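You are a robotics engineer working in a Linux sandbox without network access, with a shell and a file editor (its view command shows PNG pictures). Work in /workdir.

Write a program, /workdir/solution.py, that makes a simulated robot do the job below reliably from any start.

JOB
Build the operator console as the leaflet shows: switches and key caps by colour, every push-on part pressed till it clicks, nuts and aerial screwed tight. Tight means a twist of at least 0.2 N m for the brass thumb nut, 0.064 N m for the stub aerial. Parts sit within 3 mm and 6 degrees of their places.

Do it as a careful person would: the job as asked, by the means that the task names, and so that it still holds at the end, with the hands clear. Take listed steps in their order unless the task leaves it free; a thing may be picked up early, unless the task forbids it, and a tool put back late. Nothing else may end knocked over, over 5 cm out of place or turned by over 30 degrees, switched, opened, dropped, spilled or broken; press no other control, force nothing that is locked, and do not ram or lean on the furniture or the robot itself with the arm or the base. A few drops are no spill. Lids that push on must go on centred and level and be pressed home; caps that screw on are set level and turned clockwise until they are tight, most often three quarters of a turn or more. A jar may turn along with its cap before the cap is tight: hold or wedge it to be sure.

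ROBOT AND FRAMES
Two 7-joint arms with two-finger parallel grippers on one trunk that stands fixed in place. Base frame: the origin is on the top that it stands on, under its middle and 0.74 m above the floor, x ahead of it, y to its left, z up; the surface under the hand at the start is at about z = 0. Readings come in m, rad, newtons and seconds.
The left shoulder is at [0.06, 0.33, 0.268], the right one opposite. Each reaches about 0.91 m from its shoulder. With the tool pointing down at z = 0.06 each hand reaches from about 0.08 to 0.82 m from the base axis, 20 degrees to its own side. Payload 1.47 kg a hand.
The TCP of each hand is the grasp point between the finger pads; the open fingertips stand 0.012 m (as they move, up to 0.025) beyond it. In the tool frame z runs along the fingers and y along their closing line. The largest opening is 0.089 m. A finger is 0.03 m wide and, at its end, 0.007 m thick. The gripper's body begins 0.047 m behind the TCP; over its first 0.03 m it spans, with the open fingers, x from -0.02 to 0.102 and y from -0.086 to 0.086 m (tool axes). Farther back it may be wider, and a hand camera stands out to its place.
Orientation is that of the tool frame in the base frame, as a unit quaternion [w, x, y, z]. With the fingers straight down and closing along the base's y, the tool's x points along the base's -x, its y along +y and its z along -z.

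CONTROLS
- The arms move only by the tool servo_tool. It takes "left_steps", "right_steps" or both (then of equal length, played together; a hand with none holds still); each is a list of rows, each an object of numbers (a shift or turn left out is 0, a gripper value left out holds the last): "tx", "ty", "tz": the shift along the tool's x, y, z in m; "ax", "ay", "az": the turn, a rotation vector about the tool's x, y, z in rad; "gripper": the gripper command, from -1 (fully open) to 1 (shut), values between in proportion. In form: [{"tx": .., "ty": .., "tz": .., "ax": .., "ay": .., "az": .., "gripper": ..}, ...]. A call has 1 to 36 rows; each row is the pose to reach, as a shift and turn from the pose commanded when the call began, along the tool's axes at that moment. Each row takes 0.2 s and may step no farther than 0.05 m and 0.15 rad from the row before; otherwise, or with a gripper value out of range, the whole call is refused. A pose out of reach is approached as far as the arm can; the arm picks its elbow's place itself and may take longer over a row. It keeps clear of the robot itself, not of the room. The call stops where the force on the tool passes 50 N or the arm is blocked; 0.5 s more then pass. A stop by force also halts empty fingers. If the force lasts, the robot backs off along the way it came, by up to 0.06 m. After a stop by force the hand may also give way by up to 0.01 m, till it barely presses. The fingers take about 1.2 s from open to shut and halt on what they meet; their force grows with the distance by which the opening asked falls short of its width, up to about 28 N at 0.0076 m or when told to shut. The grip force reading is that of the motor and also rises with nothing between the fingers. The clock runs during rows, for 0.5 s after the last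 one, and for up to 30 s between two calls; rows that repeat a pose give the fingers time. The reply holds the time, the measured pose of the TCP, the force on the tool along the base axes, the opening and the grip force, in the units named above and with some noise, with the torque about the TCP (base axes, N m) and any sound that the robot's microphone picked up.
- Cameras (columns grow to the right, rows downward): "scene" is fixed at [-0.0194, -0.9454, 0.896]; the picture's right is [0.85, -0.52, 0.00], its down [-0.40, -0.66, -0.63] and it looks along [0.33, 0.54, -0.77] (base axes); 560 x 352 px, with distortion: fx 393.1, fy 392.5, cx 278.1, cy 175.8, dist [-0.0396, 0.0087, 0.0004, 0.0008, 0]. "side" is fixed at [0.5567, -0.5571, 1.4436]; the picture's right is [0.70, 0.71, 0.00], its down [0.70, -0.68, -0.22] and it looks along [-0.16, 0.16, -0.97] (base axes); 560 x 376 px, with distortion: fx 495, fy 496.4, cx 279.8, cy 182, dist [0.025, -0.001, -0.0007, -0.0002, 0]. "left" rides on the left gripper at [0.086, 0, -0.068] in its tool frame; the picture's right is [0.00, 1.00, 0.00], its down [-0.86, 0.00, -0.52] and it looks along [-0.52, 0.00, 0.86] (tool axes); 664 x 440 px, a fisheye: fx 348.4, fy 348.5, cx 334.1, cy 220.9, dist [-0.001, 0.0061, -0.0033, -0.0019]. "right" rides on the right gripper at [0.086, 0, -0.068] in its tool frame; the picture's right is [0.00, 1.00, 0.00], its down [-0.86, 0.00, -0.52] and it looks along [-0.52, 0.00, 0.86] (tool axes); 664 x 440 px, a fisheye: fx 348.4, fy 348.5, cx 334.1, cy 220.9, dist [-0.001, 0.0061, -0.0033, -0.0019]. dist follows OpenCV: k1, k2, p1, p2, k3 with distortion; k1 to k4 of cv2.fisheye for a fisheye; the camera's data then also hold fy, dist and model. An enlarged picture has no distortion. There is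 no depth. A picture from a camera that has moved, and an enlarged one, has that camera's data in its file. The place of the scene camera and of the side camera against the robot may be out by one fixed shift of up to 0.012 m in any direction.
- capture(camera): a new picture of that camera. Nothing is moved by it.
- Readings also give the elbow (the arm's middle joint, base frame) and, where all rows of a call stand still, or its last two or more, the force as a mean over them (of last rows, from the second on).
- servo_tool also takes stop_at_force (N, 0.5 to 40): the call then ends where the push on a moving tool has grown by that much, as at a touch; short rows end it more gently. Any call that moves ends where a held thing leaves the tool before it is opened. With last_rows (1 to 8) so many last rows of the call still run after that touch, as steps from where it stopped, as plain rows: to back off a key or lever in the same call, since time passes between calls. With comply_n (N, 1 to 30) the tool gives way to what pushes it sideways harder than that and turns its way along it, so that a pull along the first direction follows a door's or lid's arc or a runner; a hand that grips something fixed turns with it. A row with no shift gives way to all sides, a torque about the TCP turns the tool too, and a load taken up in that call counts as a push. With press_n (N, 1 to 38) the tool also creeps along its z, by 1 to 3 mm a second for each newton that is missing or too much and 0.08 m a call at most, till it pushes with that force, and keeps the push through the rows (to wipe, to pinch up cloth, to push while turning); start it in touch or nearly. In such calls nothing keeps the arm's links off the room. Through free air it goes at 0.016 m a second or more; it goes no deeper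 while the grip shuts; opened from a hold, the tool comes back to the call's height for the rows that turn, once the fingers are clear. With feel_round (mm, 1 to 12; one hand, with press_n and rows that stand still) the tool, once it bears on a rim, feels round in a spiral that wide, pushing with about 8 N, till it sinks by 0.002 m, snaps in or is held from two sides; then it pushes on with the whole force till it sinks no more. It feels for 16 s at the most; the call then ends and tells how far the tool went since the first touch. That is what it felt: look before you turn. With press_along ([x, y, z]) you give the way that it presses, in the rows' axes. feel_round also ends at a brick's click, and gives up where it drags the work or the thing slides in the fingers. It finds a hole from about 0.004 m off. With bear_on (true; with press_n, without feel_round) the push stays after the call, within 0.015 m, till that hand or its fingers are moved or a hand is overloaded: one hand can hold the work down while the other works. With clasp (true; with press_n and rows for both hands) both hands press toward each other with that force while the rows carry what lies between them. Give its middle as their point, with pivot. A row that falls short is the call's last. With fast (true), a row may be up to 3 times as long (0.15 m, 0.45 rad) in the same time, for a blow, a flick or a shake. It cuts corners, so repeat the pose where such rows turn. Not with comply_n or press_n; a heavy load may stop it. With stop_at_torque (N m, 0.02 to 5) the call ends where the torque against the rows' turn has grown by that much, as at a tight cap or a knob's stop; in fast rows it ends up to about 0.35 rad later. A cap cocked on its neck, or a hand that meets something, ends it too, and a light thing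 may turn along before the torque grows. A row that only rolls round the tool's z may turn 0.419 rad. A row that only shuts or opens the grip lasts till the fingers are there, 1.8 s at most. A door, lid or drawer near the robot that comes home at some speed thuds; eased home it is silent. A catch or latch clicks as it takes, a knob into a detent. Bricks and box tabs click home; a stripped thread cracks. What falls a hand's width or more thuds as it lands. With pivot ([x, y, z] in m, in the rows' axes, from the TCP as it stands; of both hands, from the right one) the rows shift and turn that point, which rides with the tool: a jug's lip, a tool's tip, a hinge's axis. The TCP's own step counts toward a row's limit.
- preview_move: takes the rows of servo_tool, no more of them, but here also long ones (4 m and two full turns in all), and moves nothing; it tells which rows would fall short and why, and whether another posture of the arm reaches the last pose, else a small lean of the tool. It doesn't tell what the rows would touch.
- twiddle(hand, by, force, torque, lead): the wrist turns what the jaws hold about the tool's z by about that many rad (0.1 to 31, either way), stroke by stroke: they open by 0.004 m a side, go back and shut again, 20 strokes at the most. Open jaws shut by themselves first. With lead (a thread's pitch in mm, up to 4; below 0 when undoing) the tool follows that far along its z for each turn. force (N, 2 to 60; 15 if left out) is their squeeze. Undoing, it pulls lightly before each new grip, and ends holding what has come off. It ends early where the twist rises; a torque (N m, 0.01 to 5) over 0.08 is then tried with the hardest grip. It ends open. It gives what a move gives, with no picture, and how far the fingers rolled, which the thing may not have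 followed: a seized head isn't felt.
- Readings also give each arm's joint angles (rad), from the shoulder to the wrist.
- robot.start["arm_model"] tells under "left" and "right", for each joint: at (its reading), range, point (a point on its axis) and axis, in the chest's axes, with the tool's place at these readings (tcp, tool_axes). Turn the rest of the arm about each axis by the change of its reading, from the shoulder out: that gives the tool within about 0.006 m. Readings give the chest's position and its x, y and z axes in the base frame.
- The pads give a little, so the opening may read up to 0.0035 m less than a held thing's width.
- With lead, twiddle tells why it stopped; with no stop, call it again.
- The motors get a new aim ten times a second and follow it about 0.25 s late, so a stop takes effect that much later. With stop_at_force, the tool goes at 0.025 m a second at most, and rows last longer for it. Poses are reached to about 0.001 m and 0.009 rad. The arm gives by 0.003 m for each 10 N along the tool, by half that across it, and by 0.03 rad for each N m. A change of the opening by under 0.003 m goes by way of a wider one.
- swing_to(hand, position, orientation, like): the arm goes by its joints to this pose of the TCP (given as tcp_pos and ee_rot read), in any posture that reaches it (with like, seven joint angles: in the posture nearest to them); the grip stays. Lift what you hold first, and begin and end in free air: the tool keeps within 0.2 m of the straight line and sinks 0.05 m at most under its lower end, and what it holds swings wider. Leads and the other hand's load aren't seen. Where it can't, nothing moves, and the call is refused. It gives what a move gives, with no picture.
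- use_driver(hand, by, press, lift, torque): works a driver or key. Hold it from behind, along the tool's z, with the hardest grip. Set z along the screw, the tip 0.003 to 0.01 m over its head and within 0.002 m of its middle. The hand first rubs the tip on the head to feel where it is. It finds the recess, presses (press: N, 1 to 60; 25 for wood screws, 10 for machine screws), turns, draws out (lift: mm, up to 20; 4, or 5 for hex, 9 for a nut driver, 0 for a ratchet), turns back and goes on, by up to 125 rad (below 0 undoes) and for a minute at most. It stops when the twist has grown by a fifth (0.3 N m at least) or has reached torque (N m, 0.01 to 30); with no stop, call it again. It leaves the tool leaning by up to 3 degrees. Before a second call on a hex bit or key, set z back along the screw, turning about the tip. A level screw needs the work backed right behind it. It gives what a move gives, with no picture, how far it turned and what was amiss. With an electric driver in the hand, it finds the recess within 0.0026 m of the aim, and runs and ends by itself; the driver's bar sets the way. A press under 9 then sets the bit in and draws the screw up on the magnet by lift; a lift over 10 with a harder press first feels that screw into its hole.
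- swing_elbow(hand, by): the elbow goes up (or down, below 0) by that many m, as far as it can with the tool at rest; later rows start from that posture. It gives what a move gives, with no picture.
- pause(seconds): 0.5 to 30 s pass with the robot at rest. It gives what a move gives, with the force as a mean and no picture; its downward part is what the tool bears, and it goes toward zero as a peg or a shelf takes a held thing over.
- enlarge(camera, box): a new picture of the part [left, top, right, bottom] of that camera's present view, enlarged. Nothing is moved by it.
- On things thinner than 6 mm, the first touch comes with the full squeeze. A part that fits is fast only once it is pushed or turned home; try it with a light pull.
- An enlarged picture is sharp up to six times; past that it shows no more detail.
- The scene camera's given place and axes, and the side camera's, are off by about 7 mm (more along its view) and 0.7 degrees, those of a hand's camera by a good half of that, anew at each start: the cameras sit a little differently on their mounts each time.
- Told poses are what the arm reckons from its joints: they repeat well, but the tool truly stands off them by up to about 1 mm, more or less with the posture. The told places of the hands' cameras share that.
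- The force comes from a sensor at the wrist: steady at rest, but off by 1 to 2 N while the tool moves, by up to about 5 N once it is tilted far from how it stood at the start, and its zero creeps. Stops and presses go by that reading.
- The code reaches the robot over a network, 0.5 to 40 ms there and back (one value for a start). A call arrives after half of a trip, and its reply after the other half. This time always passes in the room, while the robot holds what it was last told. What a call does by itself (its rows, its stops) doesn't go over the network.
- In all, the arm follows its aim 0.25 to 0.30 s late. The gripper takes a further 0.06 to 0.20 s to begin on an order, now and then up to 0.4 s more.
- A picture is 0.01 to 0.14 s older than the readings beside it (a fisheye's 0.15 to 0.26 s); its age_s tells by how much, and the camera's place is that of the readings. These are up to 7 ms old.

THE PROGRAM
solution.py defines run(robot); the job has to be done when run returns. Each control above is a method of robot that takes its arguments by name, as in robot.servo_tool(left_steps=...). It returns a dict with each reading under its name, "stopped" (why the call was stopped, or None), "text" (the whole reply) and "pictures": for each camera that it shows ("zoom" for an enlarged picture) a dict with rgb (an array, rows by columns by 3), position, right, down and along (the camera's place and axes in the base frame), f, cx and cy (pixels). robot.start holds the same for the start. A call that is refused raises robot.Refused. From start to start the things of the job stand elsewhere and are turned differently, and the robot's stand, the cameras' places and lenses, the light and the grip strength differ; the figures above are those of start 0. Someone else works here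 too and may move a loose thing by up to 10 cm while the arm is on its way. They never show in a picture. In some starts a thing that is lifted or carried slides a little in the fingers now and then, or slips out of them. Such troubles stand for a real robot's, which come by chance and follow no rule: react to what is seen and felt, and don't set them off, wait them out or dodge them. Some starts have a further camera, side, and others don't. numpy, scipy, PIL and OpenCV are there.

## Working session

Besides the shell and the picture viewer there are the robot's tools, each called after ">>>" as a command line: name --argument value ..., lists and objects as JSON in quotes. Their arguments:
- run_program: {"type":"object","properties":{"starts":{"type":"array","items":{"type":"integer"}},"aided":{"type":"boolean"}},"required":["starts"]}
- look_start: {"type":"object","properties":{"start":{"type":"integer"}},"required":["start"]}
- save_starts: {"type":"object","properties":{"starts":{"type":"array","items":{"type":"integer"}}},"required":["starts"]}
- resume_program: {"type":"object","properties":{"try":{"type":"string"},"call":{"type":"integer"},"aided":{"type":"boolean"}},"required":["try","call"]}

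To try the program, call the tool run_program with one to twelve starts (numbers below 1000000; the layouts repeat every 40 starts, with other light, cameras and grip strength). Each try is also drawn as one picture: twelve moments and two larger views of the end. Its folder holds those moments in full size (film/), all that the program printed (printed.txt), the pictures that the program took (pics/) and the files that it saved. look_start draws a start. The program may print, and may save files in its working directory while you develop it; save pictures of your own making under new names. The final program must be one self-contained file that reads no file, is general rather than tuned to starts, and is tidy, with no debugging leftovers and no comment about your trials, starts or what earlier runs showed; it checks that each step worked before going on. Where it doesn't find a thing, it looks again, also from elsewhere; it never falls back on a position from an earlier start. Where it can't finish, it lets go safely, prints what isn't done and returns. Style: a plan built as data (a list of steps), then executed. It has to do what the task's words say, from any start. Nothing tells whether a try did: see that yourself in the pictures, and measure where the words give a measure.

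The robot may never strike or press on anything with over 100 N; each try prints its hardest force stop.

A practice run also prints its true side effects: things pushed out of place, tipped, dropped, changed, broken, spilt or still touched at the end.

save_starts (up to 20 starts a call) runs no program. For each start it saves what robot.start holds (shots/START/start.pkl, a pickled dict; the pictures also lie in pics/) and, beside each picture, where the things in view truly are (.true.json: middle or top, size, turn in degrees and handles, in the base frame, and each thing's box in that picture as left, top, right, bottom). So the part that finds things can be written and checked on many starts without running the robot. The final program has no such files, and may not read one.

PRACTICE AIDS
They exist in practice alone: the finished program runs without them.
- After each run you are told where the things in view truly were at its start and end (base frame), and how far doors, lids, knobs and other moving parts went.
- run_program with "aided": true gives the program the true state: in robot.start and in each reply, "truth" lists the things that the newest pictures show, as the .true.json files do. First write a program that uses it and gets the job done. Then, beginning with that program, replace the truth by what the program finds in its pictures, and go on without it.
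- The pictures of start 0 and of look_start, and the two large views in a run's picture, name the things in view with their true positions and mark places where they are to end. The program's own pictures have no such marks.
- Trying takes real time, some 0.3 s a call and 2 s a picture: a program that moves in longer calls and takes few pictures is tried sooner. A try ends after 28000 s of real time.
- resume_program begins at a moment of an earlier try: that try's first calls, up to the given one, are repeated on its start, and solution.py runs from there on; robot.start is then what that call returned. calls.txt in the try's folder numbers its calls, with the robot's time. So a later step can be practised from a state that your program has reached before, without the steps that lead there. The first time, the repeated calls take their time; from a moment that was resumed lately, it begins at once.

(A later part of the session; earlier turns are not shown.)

```bash
cd /workdir; ls; ls runs; cat runs/013_start0/log.txt | head -30; cat runs/013_start0/calls.txt | head; cat runs/013_start0/printed.txt | head -30; wc -l src/*
```

```text
__pycache__
dev
pics
runs
shots
solution.py
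src
start0
tmp
003_start0
004_start0
005_start0
006_start0
007_start0
008_start0
009_start0
010_start0
010_start1
010_start2
010_start3
011_start10
011_start12
011_start16
011_start17
011_start18
011_start26
011_start34
011_start35
011_start8
011_start9
012_start0
013_start0
[14/13] go MISHAP the right hand was stopped on its way
[14/13] observe MISHAP the right hand was stopped on its way
[14/13] survey MISHAP the right hand was stopped on its way
[14/13] Traceback (most recent call last):
  File "solution.py", line 1308, in run
    try: _run(_Spy(robot))
         ~~~~^^^^^^^^^^^^^
  File "solution.py", line 1234, in run
    builder.survey()
    ~~~~~~~~~~~~~~^^
  File "solution.py", line 1275, in g
    try: r = f(self, *a, **k)
             ~^^^^^^^^^^^^^^^
  File "solution.py", line 953, in survey
    views = [view for spot in SURVEY if (view := self.observe(spot, 0.42))]
                                                 ~~~~~~~~~~~~^^^^^^^^^^^^
  File "solution.py", line 1275, in g
    try: r = f(self, *a, **k)
             ~^^^^^^^^^^^^^^^
  File "solution.py", line 941, in observe
    if self.go(hand, stance):
       ~~~~~~~^^^^^^^^^^^^^^
  File "solution.py", line 1275, in g
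    try: r = f(self, *a, **k)
             ~^^^^^^^^^^^^^^^
  File "solution.py", line 916, in go
    hand.move(*stances)
    ~~~~~~~~~^^^^^^^^^^
  File "solution.py", line 670, in move
    raise Mishap(f'the {self.name} hand was stopped on its way')
1 0.0 s capture
2 0.1 s capture
3 1.0 s servo_tool
4 4.6 s swing_to
5 6.2 s servo_tool
6 9.6 s swing_to
7 9.6 s preview_move
8 13.6 s servo_tool
y", line 1234, in run
    builder.survey()
    ~~~~~~~~~~~~~~^^
  File "solution.py", line 1275, in g
    try: r = f(self, *a, **k)
             ~^^^^^^^^^^^^^^^
  File "solution.py", line 953, in survey
    views = [view for spot in SURVEY if (view := self.observe(spot, 0.42))]
                                                 ~~~~~~~~~~~~^^^^^^^^^^^^
  File "solution.py", line 1275, in g
    try: r = f(self, *a, **k)
             ~^^^^^^^^^^^^^^^
  File "solution.py", line 941, in observe
    if self.go(hand, stance):
       ~~~~~~~^^^^^^^^^^^^^^
  File "solution.py", line 1275, in g
    try: r = f(self, *a, **k)
             ~^^^^^^^^^^^^^^^
  File "solution.py", line 916, in go
    hand.move(*stances)
    ~~~~~~~~~^^^^^^^^^^
  File "solution.py", line 670, in move
    raise Mishap(f'the {self.name} hand was stopped on its way')
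<run_path>.Mishap: the right hand was stopped on its way

  239 src/a_shapes.py
  268 src/b_vision.py
  200 src/c_hand.py
  101 src/d_bench.py
  441 src/e_job.py
   63 src/z_debug.py
 1312 total
```

```bash
cd /workdir; cat src/a_shapes.py
```

```text
"""Builds the operator console.

The hand cameras survey the bench, and every part is recognised and measured by matching a
simple solid model of it to the pictures. PLAN lists the leaflet's steps; each is carried out
by the hand that reaches best, and is checked by sight, touch and sound before the next one.
Lengths are in metres, except in the tables of shapes and steps, which are in millimetres.
"""
from dataclasses import dataclass

import cv2
import numpy as np
from numpy.linalg import inv, norm
from scipy.spatial.transform import Rotation

MM = 0.001
QUARTER = np.pi / 2


# ------------------------------------------------------------------------------ geometry

def wrap(angle):
    return (angle + np.pi) % (2 * np.pi) - np.pi


def nudge(step):
    """The transform of a shift and a rotation vector."""
    out = np.eye(4)
    out[:3, 3] = step[:3]
    out[:3, :3] = Rotation.from_rotvec(step[3:]).as_matrix()
    return out


def step_of(transform):
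    return np.r_[transform[:3, 3], Rotation.from_matrix(transform[:3, :3]).as_rotvec()]


def pose(x, y, z=0.0, yaw=0.0):
    return nudge(np.array([x, y, z, 0, 0, yaw]))


def yaw_of(transform):
    return np.arctan2(transform[1, 0], transform[0, 0])


def apply(transform, points):
    return np.asarray(points) @ transform[:3, :3].T + transform[:3, 3]


class Solid:
    """An upright box (size is a pair) or cylinder (size is a diameter), given in mm.

    It may be bored through, taper to another size at its top, and lean along y.
    """

    def __init__(self, colour, heights, size, at=(0, 0), bore=None, top=None, lean=0):
        self.colour = colour
        self.round = np.ndim(size) == 0
        self.low = np.array([*at, heights[0]]) * MM
        self.high = np.array([at[0], at[1] + lean, heights[1]]) * MM
        walls = [(size, size if top is None else top)] + ([] if bore is None else [(bore, bore)])
        self.walls = [np.array([np.ones(2) * end for end in wall]) * MM / 2 for wall in walls]
        self.faces = [self.planes(wall) for wall in self.walls]
        self.side_light = 0.55 + 0.45 * self.faces[0][0][2:, 2].max()

    def planes(self, wall):
        sides = 20 if self.round else 4
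        angle = np.arange(sides) * 2 * np.pi / sides
        out = np.c_[np.cos(angle), np.sin(angle)]
        low, high = (out @ end[:2] + (half[0] if self.round else np.abs(out) @ half)
                     for end, half in zip((self.low, self.high), wall))
        slope = (low - high) / (self.high[2] - self.low[2])
        normals = np.vstack([[0, 0, 1], [0, 0, -1], np.c_[out, slope]])
        offsets = np.r_[self.high[2], -self.low[2], low + slope * self.low[2]]
        length = norm(normals, axis=1)
        return normals / length[:, None], offsets / length

    def depth(self, eye, rays):
        """How far along each ray the solid begins; infinite where the ray misses it."""
        spans = []
        for normals, offsets in self.faces:
            rate = normals @ rays.T + 1e-15
            cut = (offsets - normals @ eye)[:, None] / rate
            spans.append((np.where(rate < 0, cut, -np.inf).max(0),
                          np.where(rate > 0, cut, np.inf).min(0)))
        enter, leave = spans[0]
        for into, out in spans[1:]:
            enter = np.where((into <= enter + 1e-9) & (out > enter), out + 1e-9, enter)
        return np.where((enter < leave) & (enter > 0), enter, np.inf)

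    def distance(self, points):
        outer, *bore = ((normals @ points.T - offsets[:, None]) for normals, offsets in self.faces)
        return np.maximum(outer.max(0), -bore[0][2:].max(0)) if bore else outer.max(0)

    def outline(self, eye, gap):
        """Points along the edges and silhouette lines, with the lines' directions."""
        points, directions, lines = [], [], []
        for low, high in self.walls:
            if self.round:
                count = int(np.clip(2 * np.pi * low[0] / gap, 16, 60))
                angle = np.arange(count) * 2 * np.pi / count
                out = np.c_[np.cos(angle), np.sin(angle), 0 * angle]
                points += [self.low + out * low[0], self.high + out * high[0]]
                directions += [np.cross([0, 0, 1], out)] * 2
                to_eye = eye - self.low
                radius = low[0] + (high[0] - low[0]) * to_eye[2] / (self.high[2] - self.low[2])
                if norm(to_eye[:2]) > abs(radius):
                    spread = np.arccos(radius / norm(to_eye[:2]))
                    for turn in np.arctan2(to_eye[1], to_eye[0]) + np.array([spread, -spread]):
                        out = np.array([np.cos(turn), np.sin(turn), 0])
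                        lines.append((self.low + out * low[0], self.high + out * high[0]))
            else:
                signs = np.array([[1, 1, 0], [-1, 1, 0], [-1, -1, 0], [1, -1, 0]])
                foot, head = self.low + signs * [*low, 0], self.high + signs * [*high, 0]
                for i in range(4):
                    lines += [(foot[i], foot[i - 1]), (head[i], head[i - 1]), (foot[i], head[i])]
        for start, end in lines:
            length = norm(end - start)
            count = int(min(length / gap, 40))
            if count > 1:
                points.append(np.linspace(start, end, count + 2)[1:-1])
                directions.append(np.tile((end - start) / length, (count, 1)))
        return np.vstack(points), np.vstack(directions)


def cast(scene, eye, rays):
    """The depth and the colour that each ray meets in a scene, a list of (solids, pose)."""
    nearest, colours = np.full(len(rays), np.inf), np.ones((len(rays), 3))
    for solids, place in scene:
        start, ways = apply(inv(place), eye), rays @ place[:3, :3]
        for solid in solids:
            depth = solid.depth(start, ways)
            hit = depth < nearest
            on_top = start[2] + ways[hit, 2] * depth[hit] > solid.high[2] - 1e-6
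            nearest[hit] = depth[hit]
            colours[hit] = np.outer(np.where(on_top, 1, solid.side_light), COLOURS[solid.colour])
    return nearest, colours


# ------------------------------------------------------------------------------ the kit

# Colours as multiples of the bench's grey.
COLOURS = dict(
    black=(.25, .23, .23), grey=(1, .96, .96), steel=(1.2, 1.12, 1.08), white=(1.85, 1.8, 1.7),
    cream=(1.55, 1.43, 1.3), pcb=(.38, .68, .44), lcd=(.8, .9, .7), shade=(.75, .75, .75),
    red=(1.4, .25, .2), blue=(.25, .58, 1.25), yellow=(1.7, 1.25, .12), green=(.22, .9, .44),
    orange=(1.7, .69, .2), brass=(1.22, .78, .14), felt=(1.5, 1.55, .15))
KEYS = dict(red=64, blue=34, yellow=4, green=-26)


def mark(colour, height, size, at=(0, 0)):
    return Solid(colour, (height - .01, height + .02), size, at)


@dataclass
class Kind:
    solids: list
    turns: int = 0          # yaws in which it looks the same; 0 if it is round
    width: float = 0        # between the jaws, which close along its y
    tips: float = 0         # height of the fingertips over its foot
    hold: tuple = (0, 0)    # where the jaws take it
    large: bool = False

    def __post_init__(self):
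        self.width, self.tips, self.hold = self.width * MM, self.tips * MM, np.array([*self.hold, 0]) * MM
        self.height = max(solid.high[2] for solid in self.solids)


KINDS = {
    'shell': Kind([
        Solid('black', (3, 30.5), (260, 160), bore=(253, 153)),
        Solid('grey', (3, 8.5), (253, 153)),
        Solid('black', (8.5, 12.4), (56.6, 38.7), (0, 47), bore=(51.8, 33.8)),
        Solid('black', (3, 21.5), (20.6, 20.6), (60, 94)),
        Solid('brass', (21.5, 28.5), 5.5, (60, 94)),
        *(Solid('black', (8.5, 13.7), 27, (x, 47), bore=20.8) for x in (-68, 68)),
        *(Solid('grey', (8.5, 30.5), 14, (x, 30)) for x in (-112, 112)),
        *(Solid('grey', (30.5, 43), 8, (x, 30)) for x in (-112, 112)),
        *(Solid('grey', (8.5, 21), 6, (x, -56)) for x in (-89, 89))], 1, large=True),
    'board': Kind([
        Solid('pcb', (0, 3), (200, 80)),
        Solid('steel', (3, 16.7), (31.8, 19.8), (0, 19)),
        Solid('black', (3, 6.6), (34.4, 34.4), (-72, 4), bore=(29.3, 29.3)),
        Solid('cream', (3, 6.6), (25.3, 25.3), (68, 24), bore=(20.3, 20.3)),
        *(Solid(colour, (3, 6.6), (21.3, 21.3), (x, -18), bore=(16.3, 16.3))
          for colour, x in KEYS.items())], 1, 19.8, 6, (0, 19), True),
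    'plate': Kind([
        Solid('cream', (0, 3), (260, 160)),
        Solid('black', (3, 17), (56, 27.5), (0, 6)),
        mark('lcd', 17, (48.3, 18.3), (0, 6)),
        mark('shade', 3, 22, (-72, -22)),
        mark('shade', 3, 14, (68, -2)),
        *(mark('shade', 3, 9.8, (x, 30)) for x in (-112, 112)),
        *(mark('shade', 3, 13, (x, -44)) for x in KEYS.values())], 1, 27.5, 6, (0, 6), True),
    'leaflet': Kind([Solid('white', (0, 258), (422, 194), top=(422, 44), lean=75)], 1, large=True),
    'ball': Kind([Solid('shade', (0, 25), 70, top=92), Solid('felt', (25, 58), 66, top=56),
                  Solid('felt', (58, 74), 56, top=20)], large=True),
    'clutter': Kind([Solid('shade', (0, 45), 48)]),
    'motor': Kind([Solid('steel', (0, 18), 20), Solid('brass', (18, 22), 12)], 0, 20, 7),
    'battery': Kind([Solid('blue', (0, 18.8), (31.7, 49.7)), mark('white', 18.8, (24, 40))],
                    2, 49.7, 6.5),
    'encoder': Kind([Solid('cream', (0, 15.8), (18.8, 18.8)), Solid('steel', (15.8, 33), 6)],
                    4, 18.8, 6),
    'joystick': Kind([Solid('black', (0, 15), (27.8, 27.8)), Solid('steel', (15, 17), 22.2, top=8),
                      Solid('steel', (17, 36), 7.5)], 4, 27.8, 6),
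    'nut': Kind([Solid('brass', (0, 5.5), 18), Solid('brass', (5.5, 16), 25.3), mark('black', 16, 8.8)],
                0, 25.3, 5),
    'knob': Kind([Solid('orange', (0, 16), 27.8)], 0, 27.8, 4),
    'grip': Kind([Solid('black', (0, 14), 18), Solid('black', (14, 18), 18, top=25),
                  Solid('black', (18, 32), 25), Solid('black', (32, 37), 25, top=19)], 0, 25, 16),
    'aerial': Kind([Solid('black', (0, 15.3), 18.8), Solid('black', (15.3, 18.5), 18.8, top=15.8),
                    Solid('black', (18.5, 46), 15.8, top=13.8),
                    Solid('black', (46, 50), 13.8, top=9.5)], 0, 15.5, 21),
    **{f'{colour} switch': Kind([Solid(colour, (0, 15.8), (14.9, 14.9)),
                                 Solid('white', (15.8, 30.7), 6)], 4, 14.9, 6) for colour in KEYS},
    **{f'{colour} cap': Kind([Solid(colour, (0, 11.7), 20), Solid(colour, (11.7, 13), 20, top=17.6)],
                             0, 20, 3) for colour in KEYS},
}
SMALL_PARTS = [name for name, kind in KINDS.items() if kind.width and not kind.large]


@dataclass(eq=False)
class Thing:
    name: str
    place: np.ndarray
    score: float = 1.0

    @property
    def kind(self):
        return KINDS[self.name]

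    @property
    def body(self):
        return self.kind.solids, self.place

    @property
    def middle(self):
        return self.place[:3, 3]
```

```bash
cd /workdir; cat src/c_hand.py
```

```text
# ------------------------------------------------------------------------------ the hands
# A stance is (x, y, z, heading, pitch) of the TCP. At pitch 0 the fingers point straight down;
# they close across the heading, and the camera looks along it.

WIDEST = 0.0887
LOOK_ANGLE = 0.36       # between the fingers and the middle of the camera's free view


class Mishap(Exception):
    """Something did not go as it should; the step is tried again."""


def tools_at(stances):
    stances = np.atleast_2d(stances)
    tools = np.tile(np.eye(4), (len(stances), 1, 1))
    tools[:, :3, :3] = Rotation.from_euler('ZY', stances[:, 3:] + [0, np.pi]).as_matrix()
    tools[:, :3, 3] = stances[:, :3]
    return tools


def tool_at(stance):
    return tools_at(stance)[0]


def stance_of(tool):
    heading = np.arctan2(-tool[0, 1], tool[1, 1])
    lean = tool[:2, 2] @ [np.cos(heading), np.sin(heading)]
    return np.r_[tool[:3, 3], heading, np.arctan2(-lean, -tool[2, 2])]


def raised(stance, by):
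    return stance + [0, 0, by, 0, 0]


def vantage(point, distance, heading, pitch):
    """The stance from which the camera has the point in the middle of its free view."""
    tool = tool_at([0, 0, 0, heading, pitch])
    sight = tool[:3, :3] @ [-np.sin(LOOK_ANGLE), 0, np.cos(LOOK_ANGLE)]
    return np.r_[point - distance * sight - apply(tool, Lens.NOMINAL[:3, 3]), heading, pitch]


def hand_spheres(opening):
    """Spheres (x, y, z, radius, in the tool frame) that cover the gripper and its camera."""
    tip, half = fingertip_reach(opening) / MM, opening / MM / 2
    finger = [(x, half + 3.6, tip - back, 3.7) for x in (-12, -6, 0, 6, 12) for back in (3.6, 11)]
    finger += [(x, half + 6.5, tip - back, 6.5) for x in (-9, 0, 9) for back in (22, 33)]
    finger += [(0, half + 14, tip - 52, 15), (0, half + 27, tip - 76, 16)]
    finger += [(0, 26, z, 28) for z in (-72, -105, -135)]
    body = [(0, 0, -72, 28), (0, 0, -150, 42), (0, 0, -185, 52), (0, 0, -245, 45),
            (-36, 0, -100, 29), (92, 0, -83, 21), (60, 0, -105, 12)]
    return np.vstack([finger, np.multiply(finger, [1, -1, 1, 1]), body]) * MM


def load_spheres(name, held):
    """Spheres (in the tool frame) that cover a held part."""
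    solids = KINDS[name].solids
    half = np.max([solid.walls[0].max(0) for solid in solids], 0)
    radius = 0.006 if KINDS[name].large else half[0] if solids[0].round else norm(half)
    points = [(0, 0, radius)]
    if KINDS[name].large:
        points = [(x, y, 0.003) for x in np.linspace(-half[0], half[0], 15)
                  for y in np.linspace(-half[1], half[1], 9)]
    return np.c_[apply(held, points), np.full(len(points), radius)]


class Hand:
    """One arm with its gripper and camera."""

    def __init__(self, robot, name):
        self.robot, self.name, self.reading = robot, name, robot.start
        self.side = 1 if name == 'left' else -1
        self.shoulder = np.array([0.06, 0.33 * self.side])
        self.lens = Lens()
        self.fisheye = robot.capture(camera=name)['pictures'][name]
        self.aim = self.tool
        self.load = None        # the held part, with its pose in the tool frame
        outward = 1.2 * self.side
        self.rest = np.r_[self.shoulder + 0.3 * np.array([np.cos(outward), np.sin(outward)]),
                          0.36, outward + np.pi, 0]

    def read(self, key):
        return np.array(self.reading[f'{self.name}_{key}'])

    @property
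    def tool(self):
        tool = pose(*self.read('tcp_pos'))
        tool[:3, :3] = Rotation.from_quat(np.roll(self.read('ee_rot'), -1)).as_matrix()
        return tool

    @property
    def stance(self):
        return stance_of(self.aim)

    @property
    def opening(self):
        return float(self.read('gripper_width'))

    @property
    def heard_click(self):
        sounds = [line for line in self.reading['text'].splitlines() if line.startswith('heard')]
        return any(word in line for line in sounds for word in ('snap', 'click'))

    def bearing(self, places):
        offset = np.asarray(places)[..., :2] - self.shoulder
        return np.arctan2(offset[..., 1], offset[..., 0])

    def twist(self, stances):
        """About how far the last joint is from the middle of its range."""
        return wrap(stances[..., 3] - self.bearing(stances) - np.pi)

    def reach_to_spare(self, stances):
        """How far the worst of the stances is from stretching or folding the arm fully."""
        stances = np.atleast_2d(stances)
        wrists = tools_at(stances)[:, :3] @ [0, 0, -0.25, 1]
        span = np.hypot(norm(wrists[:, :2] - self.shoulder, axis=1) - 0.076, wrists[:, 2] - 0.268)
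        if np.abs(self.twist(stances)).max() > 2.75:
            return -1.0
        return min(span.min() - 0.104, 0.64 - span.max())

    def between(self, stances, shift=0.04, turn=0.13):
        """Stances along straight lines through the given ones, never past the wrist's stop."""
        path = [stances[0]]
        for goal in stances[1:]:
            start = path[-1]
            swept = wrap(self.bearing(goal) - self.bearing(start)) + self.twist(goal) - self.twist(start)
            change = np.r_[goal[:3] - start[:3], swept, goal[4] - start[4]]
            count = int(max(norm(change[:3]) / shift, norm(change[3:]) / turn)) + 1
            path += [start + change * (i + 1) / count for i in range(count)]
        return np.array(path[1:])

    def rows(self, path):
        names = 'tx', 'ty', 'tz', 'ax', 'ay', 'az'
        return [dict(zip(names, step_of(inv(self.aim) @ tool).tolist())) for tool in tools_at(path)]

    def can_follow(self, stances):
        path = self.between([self.stance, *stances], 0.15, 0.5)
        preview = self.robot.preview_move(**{f'{self.name}_steps': self.rows(path[:36])})
        return 'fall short' not in preview['text']

    def servo(self, rows, **options):
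        self.reading = self.robot.servo_tool(**{f'{self.name}_steps': rows}, **options)
        if self.load and self.opening < self.load.kind.width * 0.5:
            self.load, self.aim = None, self.tool
            raise Mishap('the part slipped out of the fingers')

    def follow(self, stances, shift=0.04, **options):
        """Moves through the stances; returns False if something stopped the hand."""
        path = self.between([self.stance, *stances], shift)
        path = np.vstack([path, path[-1]])
        for first in range(0, len(path), 20):
            part = path[first:first + 20]
            self.servo(self.rows(part), **options)
            # Rows count from the commanded pose, which the arm misses by a little each time.
            miss = step_of(inv(tool_at(part[-1])) @ self.tool)
            if self.reading['stopped'] or norm(miss[:3]) > 0.0015:
                self.aim = self.tool
                return False
            self.aim = tool_at(part[-1]) @ nudge(0.3 * miss)
        return True

    def move(self, *stances, **options):
        if not self.follow(stances, **options):
            raise Mishap(f'the {self.name} hand was stopped on its way')

    def swing(self, stance):
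        """Goes by the joints, into the arm's usual posture."""
        posture = [-self.side * self.bearing(stance), 0, 0, 1.9, 0, 1.3, self.side * self.twist(stance)]
        turn = Rotation.from_matrix(tool_at(stance)[:3, :3])
        self.reading = self.robot.swing_to(hand=self.name, position=stance[:3].tolist(),
                                           orientation=np.roll(turn.as_quat(), 1).tolist(),
                                           like=[float(angle) for angle in posture])
        self.aim = self.tool

    def set_jaws(self, opening):
        self.servo([dict(gripper=float(np.clip(1 - 2 * opening / WIDEST, -1, 1)))])

    def press(self, force, rows=6, **options):
        """Pushes straight down with the force; returns whether a click was heard."""
        down = (self.aim[:3, :3].T @ [0, 0, -1]).tolist()
        self.servo([{}] * rows, press_n=force, press_along=down, **options)
        self.aim = self.tool
        return self.heard_click

    def look(self, point, radius):
        """An enlarged picture of what lies within the radius of the point."""
        x, y, z = apply(inv(self.tool @ self.lens.mount), point)
        focal, aside = self.fisheye['f'], np.hypot(x, y) + 1e-9
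        middle = focal * np.arctan2(aside, z) * np.array([x, y]) / aside
        middle += self.fisheye['cx'], self.fisheye['cy']
        half, size = min(focal * np.arctan2(radius, norm([x, y, z])), 185), self.fisheye['rgb'].shape[1::-1]
        middle = np.clip(middle, half, np.array(size) - half)
        box = np.r_[middle - half, middle + half].astype(int).tolist()
        picture = self.robot.enlarge(camera=self.name, box=box)['pictures']['zoom']
        # The camera's axes are told more finely than the tool's.
        axes = np.c_[picture['right'], picture['down'], picture['along']] @ Lens.NOMINAL[:3, :3].T
        tool = self.tool
        tool[:3, :3] = Rotation.from_matrix(axes).as_matrix()
        return View(picture, tool, self.opening, self.lens)
```

```bash
cd /workdir; cat src/e_job.py
```

```text
# ------------------------------------------------------------------------------ the plan

@dataclass
class Step:
    part: str
    seat: tuple             # of the part's foot, in the shell's frame
    entry: float            # height of the foot at which the part first meets the console
    fixing: str             # 'click', 'lay' or 'screw'
    yaw: float = 0.0
    torque: float = 0.0     # N m, for screwed parts

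    @property
    def place(self):
        return pose(*np.multiply(self.seat, MM), self.yaw)


PLAN = [
    *(Step('motor', (x, 47, 8.5), 14, 'click') for x in (-68, 68)),
    Step('battery', (0, 47, 8.5), 13, 'lay', yaw=QUARTER),
    Step('board', (0, -26, 10), 22, 'lay'),
    Step('encoder', (68, -2, 13), 17, 'click'),
    Step('joystick', (-72, -22, 13), 17, 'click'),
    *(Step(f'{colour} switch', (x, -44, 13), 17, 'click') for colour, x in KEYS.items()),
    Step('plate', (0, 0, 30.5), 49, 'lay'),
    *(Step('nut', (x, 30, 33.5), 44, 'screw', torque=0.2) for x in (-112, 112)),
    *(Step(f'{colour} cap', (x, -44, 36), 44, 'click') for colour, x in KEYS.items()),
    Step('knob', (68, -2, 36), 46, 'click'),
    Step('grip', (-72, -22, 38), 49, 'click'),
    Step('aerial', (60, 94, 21.5), 29, 'screw', torque=0.064),
]

SURVEY = [(0.23, -0.15), (0.52, -0.15), (0.52, -0.45), (0.50, -0.75), (0.23, -0.75), (0.25, -0.45),
          (0.23, 0.15), (0.52, 0.15), (0.52, 0.45), (0.25, 0.45)]
ROOMY = 0.012           # a gap that is ample
NARROW = 0.002          # the least gap that the fingers go into
CARRY_HEIGHT = 0.065    # of a carried part's foot
HOVER_HEIGHT = 0.08     # of the empty fingertips
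JAW_PLAY = 0.012        # how much wider than a part the jaws open to take it


@dataclass
class Grasp:
    hand: Hand
    stance: np.ndarray
    held: np.ndarray        # the part's pose in the tool frame
    cost: float


# ------------------------------------------------------------------------------ the work

class Builder:
    def __init__(self, robot):
        self.robot, self.bench = robot, Bench()
        self.hands = [Hand(robot, 'right'), Hand(robot, 'left')]
        self.random = np.random.default_rng(0)

    # ---- getting about

    def gaps(self, hand, stances, opening=None, load=None, without=None):
        spheres = hand_spheres(hand.opening if opening is None else opening)
        if load:
            spheres = np.vstack([spheres, load_spheres(load.name, load.place)])
        return self.bench.clearances(stances, spheres, without)

    def routes(self, hand, goal):
        """Clear ways to the goal, the shortest first: straight, or through one or two other stances."""
        start = hand.stance
        least = min(ROOMY, 0.8 * self.gaps(hand, [start, goal], load=hand.load).min())

        def detour(share):
            via = start + share * (goal - start)
            via[:3] += self.random.normal(0, [0.1, 0.1, 0.04]) * self.random.uniform(0.3, 1.5)
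            via[2] = max(via[2], min(start[2], goal[2]))
            via[3] = self.random.choice([start[3], goal[3], hand.bearing(via) + self.random.uniform(0.6, 5.7)])
            return via

        def length(stances):
            return norm(np.diff(hand.between([start, start, *stances]), axis=0) * [1, 1, 1, 0.1, 0.1], axis=1).sum()

        def candidates():
            yield [goal]
            for shares in ([0.5], [0.15, 0.85]):
                yield from sorted(([*map(detour, shares), goal] for _ in range(250)), key=length)

        for stances in candidates():
            path = hand.between([start, *stances], 0.015, 0.08)
            if hand.reach_to_spare(path) > min(0, hand.reach_to_spare(start)) - 0.002:
                if all(self.gaps(hand, path[first::4], load=hand.load).min() > least
                       for first in range(min(4, len(path)))):
                    yield stances

    def rise(self, hand):
        """Lifts the hand, or the part in it, above the things on the bench."""
        lowest = hand.aim[2, 3] - fingertip_reach(hand.opening) - HOVER_HEIGHT
        if hand.load:
            lowest = (hand.aim @ hand.load.place)[2, 3] - CARRY_HEIGHT
        if lowest < -0.003:
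            hand.move(raised(hand.stance, -lowest), shift=0.02)

    def go(self, hand, goal, then=()):
        """Travels to the goal if it, and the stances that are to follow, can be reached."""
        other = self.hands[hand is self.hands[0]]
        if norm(other.stance[:3] - other.rest[:3]) > 0.02 and goal is not hand.rest:
            self.park(other)
        self.rise(hand)
        for _, stances in zip(range(3), self.routes(hand, goal)):
            if hand.can_follow([*stances, *then]):
                hand.move(*stances)
                return True
        return False

    def park(self, hand):
        if not self.go(hand, hand.rest):
            hand.follow([raised(hand.stance, 0.33 - hand.stance[2])])
            hand.swing(hand.rest)

    # ---- looking

    def observe(self, point, distance, hands=None, heading=None):
        """A view of the point and what lies around it, from as straight above as can be."""
        point, options = np.r_[point[:2], 0.0], []
        for hand in hands or self.hands:
            for turn in np.arange(-2.4, 2.5, 0.6):
                for pitch in (0.75, 0.55, 0.36, 0.18, 0):
                    stance = vantage(point, distance, hand.bearing(point) + np.pi + turn, pitch)
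                    off = turn if heading is None else 5 * wrap(stance[3] - heading)
                    cost = abs(pitch - LOOK_ANGLE) + 0.1 * abs(off) + norm(point[:2] - hand.shoulder)
                    if hand.reach_to_spare(stance) > 0.02:
                        options.append((cost, hand, stance))
        options = [option for option in sorted(options, key=lambda option: option[0])
                   if self.gaps(option[1], option[2], WIDEST)[0] > 2 * ROOMY]
        for _, hand, stance in options[:6]:
            if self.go(hand, stance):
                if hand.opening < WIDEST - 0.005:
                    hand.set_jaws(WIDEST)
                return hand.look(point, 0.52 * distance)
        return None

    def survey(self):
        """Finds the shell and all that lies around it, and calibrates the cameras on the way."""
        bench = self.bench
        for hand in self.hands:
            hand.move(raised(hand.stance, max(0.35 - hand.stance[2], 0)))
            hand.swing(hand.rest)
        views = [view for spot in SURVEY if (view := self.observe(spot, 0.42))]
        for hand in self.hands:
            near = [view.image[::8, ::8] for view in views if view.lens is hand.lens][:2]
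            hand.lens.grey = np.percentile(near, 45, axis=(0, 1, 2))
        bench.shell = bench.find_large('shell', views)
        if bench.shell is None:
            raise Mishap('the shell was not found')
        bench.note_large(views)
        for hand in self.hands[::-1]:
            self.calibrate(hand, views)
        bench.note_large(views)
        for leaflet in bench.named('leaflet'):
            beside = [self.observe(apply(leaflet.place, [x, 0, 0]), 0.36) for x in (0.3, -0.3)]
            views += [view for view in beside if view]
        for view in views:
            bench.scan(view, view.eye, 0.36)

    def calibrate(self, hand, views):
        """Finds how the camera truly sits on the hand, by viewing one large thing from all round."""
        subject = self.bench.shell
        if norm(subject.middle[:2] - hand.shoulder) > 0.62:
            subject = min([subject, *self.bench.named('plate'), *self.bench.named('board')],
                          key=lambda thing: abs(norm(thing.middle[:2] - hand.shoulder) - 0.4))
        close = []
        for turn, pitch, distance in ((-2.3, 0, 0.2), (-1.1, 0.4, 0.3), (0, 0, 0.3), (1.1, 0.4, 0.22), (2.3, 0, 0.26)):
            stance = vantage(subject.middle, distance, hand.bearing(subject.middle) + np.pi + turn, pitch)
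            if hand.reach_to_spare(stance) > 0 and self.gaps(hand, stance)[0] > 2 * ROOMY and self.go(hand, stance):
                close.append(hand.look(subject.middle, 0.15))
        if len(close) > 1:
            for reach in (0.02, 0.004):
                subject.place, agreed = align(close, [subject.body], [0.01, 0.01, 3e-4, 1e-3, 1e-3, 0.05], reach,
                                              0.004, mount_spread=[0.005] * 3 + [0.008] * 3)

    def find(self, name):
        """The likeliest loose part of that name; it is sought anew if none is known."""
        bench = self.bench
        spots = sorted(SURVEY, key=lambda spot: norm(spot - bench.shell.middle[:2]))
        spots = bench.clues + spots + [np.add(spot, (0.08, 0.15)) for spot in spots]
        bench.clues = []
        while not bench.named(name):
            if not spots:
                raise Mishap(f'the {name} was not found')
            spot = spots.pop(0)
            view = self.observe(np.add(spot[:2], self.random.normal(0, 0.015, 2)), 0.38)
            if view and KINDS[name].large:
                bench.note_large([view], [name])
            elif view:
                bench.scan(view, view.eye, 0.36)
        return bench.named(name)

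    # ---- choosing how to hold a part

    def grasps(self, hand, thing, pitches):
        """The ways in which the hand can take the thing from where it stands."""
        kind = thing.kind
        count = {0: 16, 4: 4}.get(kind.turns, 2)
        for turn in np.arange(count) * 2 * np.pi / count:
            heading = yaw_of(thing.place) * bool(kind.turns) + turn
            for pitch in pitches:
                # A leaning finger takes the part nearer to its lower corner.
                aside = 0 if kind.large else -0.016 * pitch
                corner = (0.0048 if kind.large else 0.0025) + (0.0155 - abs(aside)) * abs(np.sin(pitch))
                tips = apply(thing.place, kind.hold) * [1, 1, 0] + [0, 0, max(kind.tips, corner)]
                turned = tool_at([0, 0, 0, heading, pitch])
                stance = np.r_[tips - apply(turned, [aside, 0, fingertip_reach(kind.width)]), heading, pitch]
                path = np.array([raised(stance, by) for by in (0, 0.012, 0.03, 0.07)])
                spare = hand.reach_to_spare(path)
                if spare < 0:
                    continue
                gap = self.bench.clearances(path, hand_spheres(kind.width + JAW_PLAY), thing).min()
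                if gap > NARROW:
                    place = thing.place if kind.turns in (1, 2) else pose(*thing.middle, heading)
                    cost = 3 * max(0, 1 - gap / ROOMY) + max(0, 1 - spare / 0.04) + 2 * abs(pitch)
                    cost += 0.15 * abs(hand.twist(stance)) + self.random.uniform(0, 0.2)
                    yield Grasp(hand, stance, inv(tool_at(stance)) @ place, cost)

    def seatings(self, hand, step, held):
        """The stances, best first, in which the hand can bring a part so held to its seat."""
        kind, options = KINDS[step.part], []
        count = kind.turns or 12
        for turn in np.arange(count) * 2 * np.pi / count:
            stance = stance_of(self.bench.shell.place @ step.place @ pose(0, 0, 0, turn) @ inv(held))
            path = np.array([raised(stance, by) for by in (0, 0.012, 0.03, 0.06)])
            spare = hand.reach_to_spare(path)
            if spare > 0:
                gap = self.bench.clearances(path, hand_spheres(kind.width + 0.006)).min()
                ease = abs(hand.twist(stance)) * (1 if step.fixing == 'screw' else 0.15)
                if gap > 0:
                    options.append((3 * max(0, 1 - gap / 0.006) + max(0, 1 - spare / 0.06) + ease, stance))
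        return sorted(options, key=lambda option: option[0])

    def direct_grasps(self, thing, step):
        """The grasps, best first, from which the part can go straight to its seat."""
        options = []
        for hand in self.hands:
            seatings = None
            for grasp in self.grasps(hand, thing, (0, 0.25, -0.25) if thing.kind.large else (0,)):
                if seatings is None or thing.kind.large:
                    seatings = self.seatings(hand, step, grasp.held)
                if seatings:
                    grasp.cost += seatings[0][0] + 0.3 * (norm(hand.stance[:3] - hand.rest[:3]) < 0.02)
                    options.append(grasp)
        return sorted(options, key=lambda grasp: grasp.cost)

    def any_grasps(self, thing):
        options = [grasp for hand in self.hands for grasp in self.grasps(hand, thing, (0, 0.25, -0.25, 0.5, -0.5))]
        return sorted(options, key=lambda grasp: grasp.cost)

    # ---- handling

    def measure(self, hand, thing):
        """Looks closely at the thing and its neighbours; raises a mishap if it has gone."""
        bench = self.bench
        bench.things.remove(thing)
        if thing.kind.large:
            view = hand.look(thing.middle, 0.16)
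            place, agreed = align([view], [thing.body], ON_BENCH, 0.008, 0.003, bench.screens())
            found = [Thing(thing.name, place, agreed)] * int(agreed > 0.55)
            bench.things += found
        else:
            view = hand.look(thing.middle, 0.075)
            bench.things = [other for other in bench.things if norm(other.middle - thing.middle) > 0.02]
            bench.scan(view, thing.middle, 0.085)
            found = [other for other in bench.named(thing.name) if norm(other.middle - thing.middle) < 0.02]
        if not found:
            bench.clues.append(thing.middle)
            raise Mishap(f'the {thing.name} is not where it was')
        return found[0]

    def pick(self, thing, choices):
        """Takes the thing by the best of the grasps that choices gives for it; returns the hand."""
        opening = thing.kind.width + JAW_PLAY
        for grasp in choices(thing)[:6]:
            hand = grasp.hand
            above = raised(grasp.stance, HOVER_HEIGHT - thing.kind.tips + 0.05 * thing.kind.large)
            self.rise(hand)
            hand.set_jaws(opening + 0.02)
            if self.go(hand, above, then=[grasp.stance]):
                break
        else:
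            return None
        thing = self.measure(hand, thing)
        alike = [option for option in choices(thing) if option.hand is hand
                 and norm(wrap(option.stance[3:] - grasp.stance[3:])) < 0.2]
        if not alike:
            raise Mishap(f'the {thing.name} must be taken another way')
        grasp = alike[0]
        hand.set_jaws(opening)
        hand.move(raised(grasp.stance, 0.055 - thing.kind.tips))
        if not hand.follow([grasp.stance], 0.01, stop_at_force=7):
            raise Mishap(f'the fingers met something beside the {thing.name}')
        hand.set_jaws(0)
        if abs(hand.opening + 0.001 - thing.kind.width) > 0.0035:
            hand.set_jaws(opening)
            raise Mishap(f'the fingers did not close on the {thing.name}')
        self.bench.things.remove(thing)
        held = inv(hand.tool) @ tool_at(grasp.stance) @ grasp.held
        # The jaws centre the part and square it to themselves.
        hand.load = Thing(thing.name, grasp.held.copy())
        hand.load.place[[0, 2], 3] = held[[0, 2], 3]
        self.rise(hand)
        return hand

    def release(self, hand, play):
        hand.load = None
        hand.set_jaws(hand.opening + play)
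        hand.aim = hand.tool

    def set_down(self, hand, step):
        """Stands the held part on a free spot from which it can be taken to its seat."""
        load, bench = hand.load, self.bench
        here = hand.aim @ load.place
        spots = [(x, y) for x in np.arange(0.12, 0.5, 0.03)
                 for y in bench.shell.middle[1] + np.arange(-0.42, 0.43, 0.03)]
        spots.sort(key=lambda spot: norm(spot - here[:2, 3]) + 0.5 * norm(spot - bench.shell.middle[:2]))
        footprint = load_spheres(load.name, np.diag([-1.0, 1, -1, 1]))
        for room in (0.029, 0.018, 0.008):
            for spot in spots:
                for yaw in yaw_of(here) + np.array([0, 1, -1, 2, -2, 3, -3, 4]) * np.pi / 4:
                    if bench.clearances([*spot, 0, yaw, 0], footprint)[0] < room:
                        if load.kind.large:
                            continue
                        break
                    thing = Thing(load.name, pose(*spot, 0, yaw))
                    stance = stance_of(thing.place @ inv(load.place))
                    path = np.array([raised(stance, by) for by in (0, 0.03, CARRY_HEIGHT)])
                    if (hand.reach_to_spare(path) < 0.015
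                            or self.gaps(hand, path, load.kind.width + JAW_PLAY).min() < min(room, ROOMY)):
                        continue
                    options = self.direct_grasps(thing, step)
                    if options and options[0].cost < 2.2 and self.go(hand, path[-1], then=[stance]):
                        hand.move(raised(stance, 0.015))
                        hand.follow([raised(stance, -0.003)], 0.002, stop_at_force=3)
                        self.release(hand, JAW_PLAY)
                        bench.things.append(thing)
                        self.rise(hand)
                        return
        raise Mishap(f'there is no room to put the {load.name} down')

    def fetch(self, step):
        """Gets the step's part into a hand that can seat it, by way of the bench if need be."""
        for _ in range(3):
            thing = self.find(step.part)[0]
            options = self.direct_grasps(thing, step)
            if options and options[0].cost < 3.2:
                if hand := self.pick(thing, lambda thing: self.direct_grasps(thing, step)):
                    return hand
            hand = self.pick(thing, self.any_grasps)
            if hand is None:
                raise Mishap(f'the {step.part} cannot be reached')
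            self.set_down(hand, step)
        raise Mishap(f'no good hold on the {step.part} was found')

    def line_up(self, hand, step):
        """Brings the held part over its seat, looks at both, and returns the stance that seats it."""
        bench, load = self.bench, hand.load
        lift = max(step.entry + 16 - step.seat[2], 28) * MM
        for _, stance in self.seatings(hand, step, load.place)[:4]:
            if self.go(hand, raised(stance, max(lift, CARRY_HEIGHT - step.seat[2] * MM)), then=[stance]):
                break
        else:
            raise Mishap(f'the seat of the {step.part} cannot be reached')
        hand.move(raised(stance, lift))
        seat = (bench.shell.place @ step.place)[:3, 3]
        view = hand.look(seat + [0, 0, lift / 2], 0.16 if load.kind.large else 0.05)
        gap = 0.003 if load.kind.large else 0.001
        expected = view.tool @ load.place
        place, agreed = align([view], [(load.kind.solids, expected)], [0.002, 0.0005, 0.002, 0.005, 0.03, 0.01],
                              0.003, gap, bench.console())
        trace('held', agreed, step_of(inv(expected) @ place), view=view, bodies=[(load.kind.solids, place)])
        shell, agreed = align([view], bench.console(), [0.002, 0.002, 1e-5, 1e-5, 1e-5, 0.003], 0.003, 2 * gap,
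                              [(load.kind.solids, place)])
        trace('seat', agreed, step_of(inv(bench.shell.place @ step.place) @ shell @ step.place))
        turn = inv(bench.shell.place) @ tool_at(stance)
        if agreed > 0.4:
            bench.shell.place = shell
        trace('', view=view, bodies=bench.console())
        stance = stance_of(bench.shell.place @ turn)
        return stance

    def insert(self, hand, step, stance):
        hand.move(raised(stance, (step.entry - step.seat[2] + 3) * MM))
        miss = step_of(inv(tool_at(raised(stance, (step.entry - step.seat[2] + 3) * MM))) @ hand.tool)
        trace('miss', miss)
        def say(tag):
            trace(tag, 'gap', round((hand.tool[2, 3] - stance[2]) / MM, 1), 'xy', ((hand.tool[:2, 3] - stance[:2]) / MM).round(1), 'F', hand.read('ft_force'), 'T', hand.read('ft_torque'), 'w', hand.opening, extra(hand))
        hand.follow([raised(stance, -0.003)], 0.0015, stop_at_force=3)
        say('touch')
        clicked = hand.heard_click
        if step.fixing == 'screw':
            hand.press(5); say('press5')
            for i in range(3):
                hand.reading = self.robot.twiddle(hand=hand.name, by=25, force=15, torque=1.4 * step.torque, lead=1.25)
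                hand.aim = hand.tool
                say('twiddle')
                if hand.reading['stopped']: break
            hand.load = None
        else:
            for force in (7, 12, 20, 28, 36):
                if clicked: break
                clicked = hand.press(force); say(f'press{force}')
            hand.follow([raised(hand.stance, 0.012)], 0.001, stop_at_force=3 + abs(hand.read('ft_force')[2])); say('pull')
            if hand.tool[2, 3] - stance[2] > 0.004:
                hand.follow([raised(stance, -0.003)], 0.0015, stop_at_force=3); say('back')
            self.release(hand, 0.006)
        hand.move(raised(hand.stance, 0.035), shift=0.01)
        bench = self.bench
        place = bench.shell.place @ step.place
        view = hand.look(place[:3, 3] + [0, 0, .01], 0.16 if KINDS[step.part].large else 0.04)
        got, agreed = align([view], [(KINDS[step.part].solids, place)], [3e-4, 3e-4, 0.005, 1e-3, 1e-3, 0.02], 0.005, 0.003 if KINDS[step.part].large else 0.001, bench.console())
        trace('after', agreed, step_of(inv(place) @ got), view=view, bodies=[(KINDS[step.part].solids, got)])

    def carry_out(self, step):
        hand = self.fetch(step)
        self.insert(hand, step, self.line_up(hand, step))
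        self.bench.fitted.append(Thing(step.part, step.place))
        self.rise(hand)


def run(robot):
    builder = Builder(robot)
    builder.survey()
    for step in PLAN:
        trace('=====', step.part)
        for attempt in range(4):
            try:
                builder.carry_out(step)
                break
            except Mishap as mishap:
                print(f'{step.part}: {mishap}')
                for hand in builder.hands:
                    if hand.load:
                        builder.set_down(hand, step)
        else:
            return
    for hand in builder.hands:
        builder.park(hand)
```

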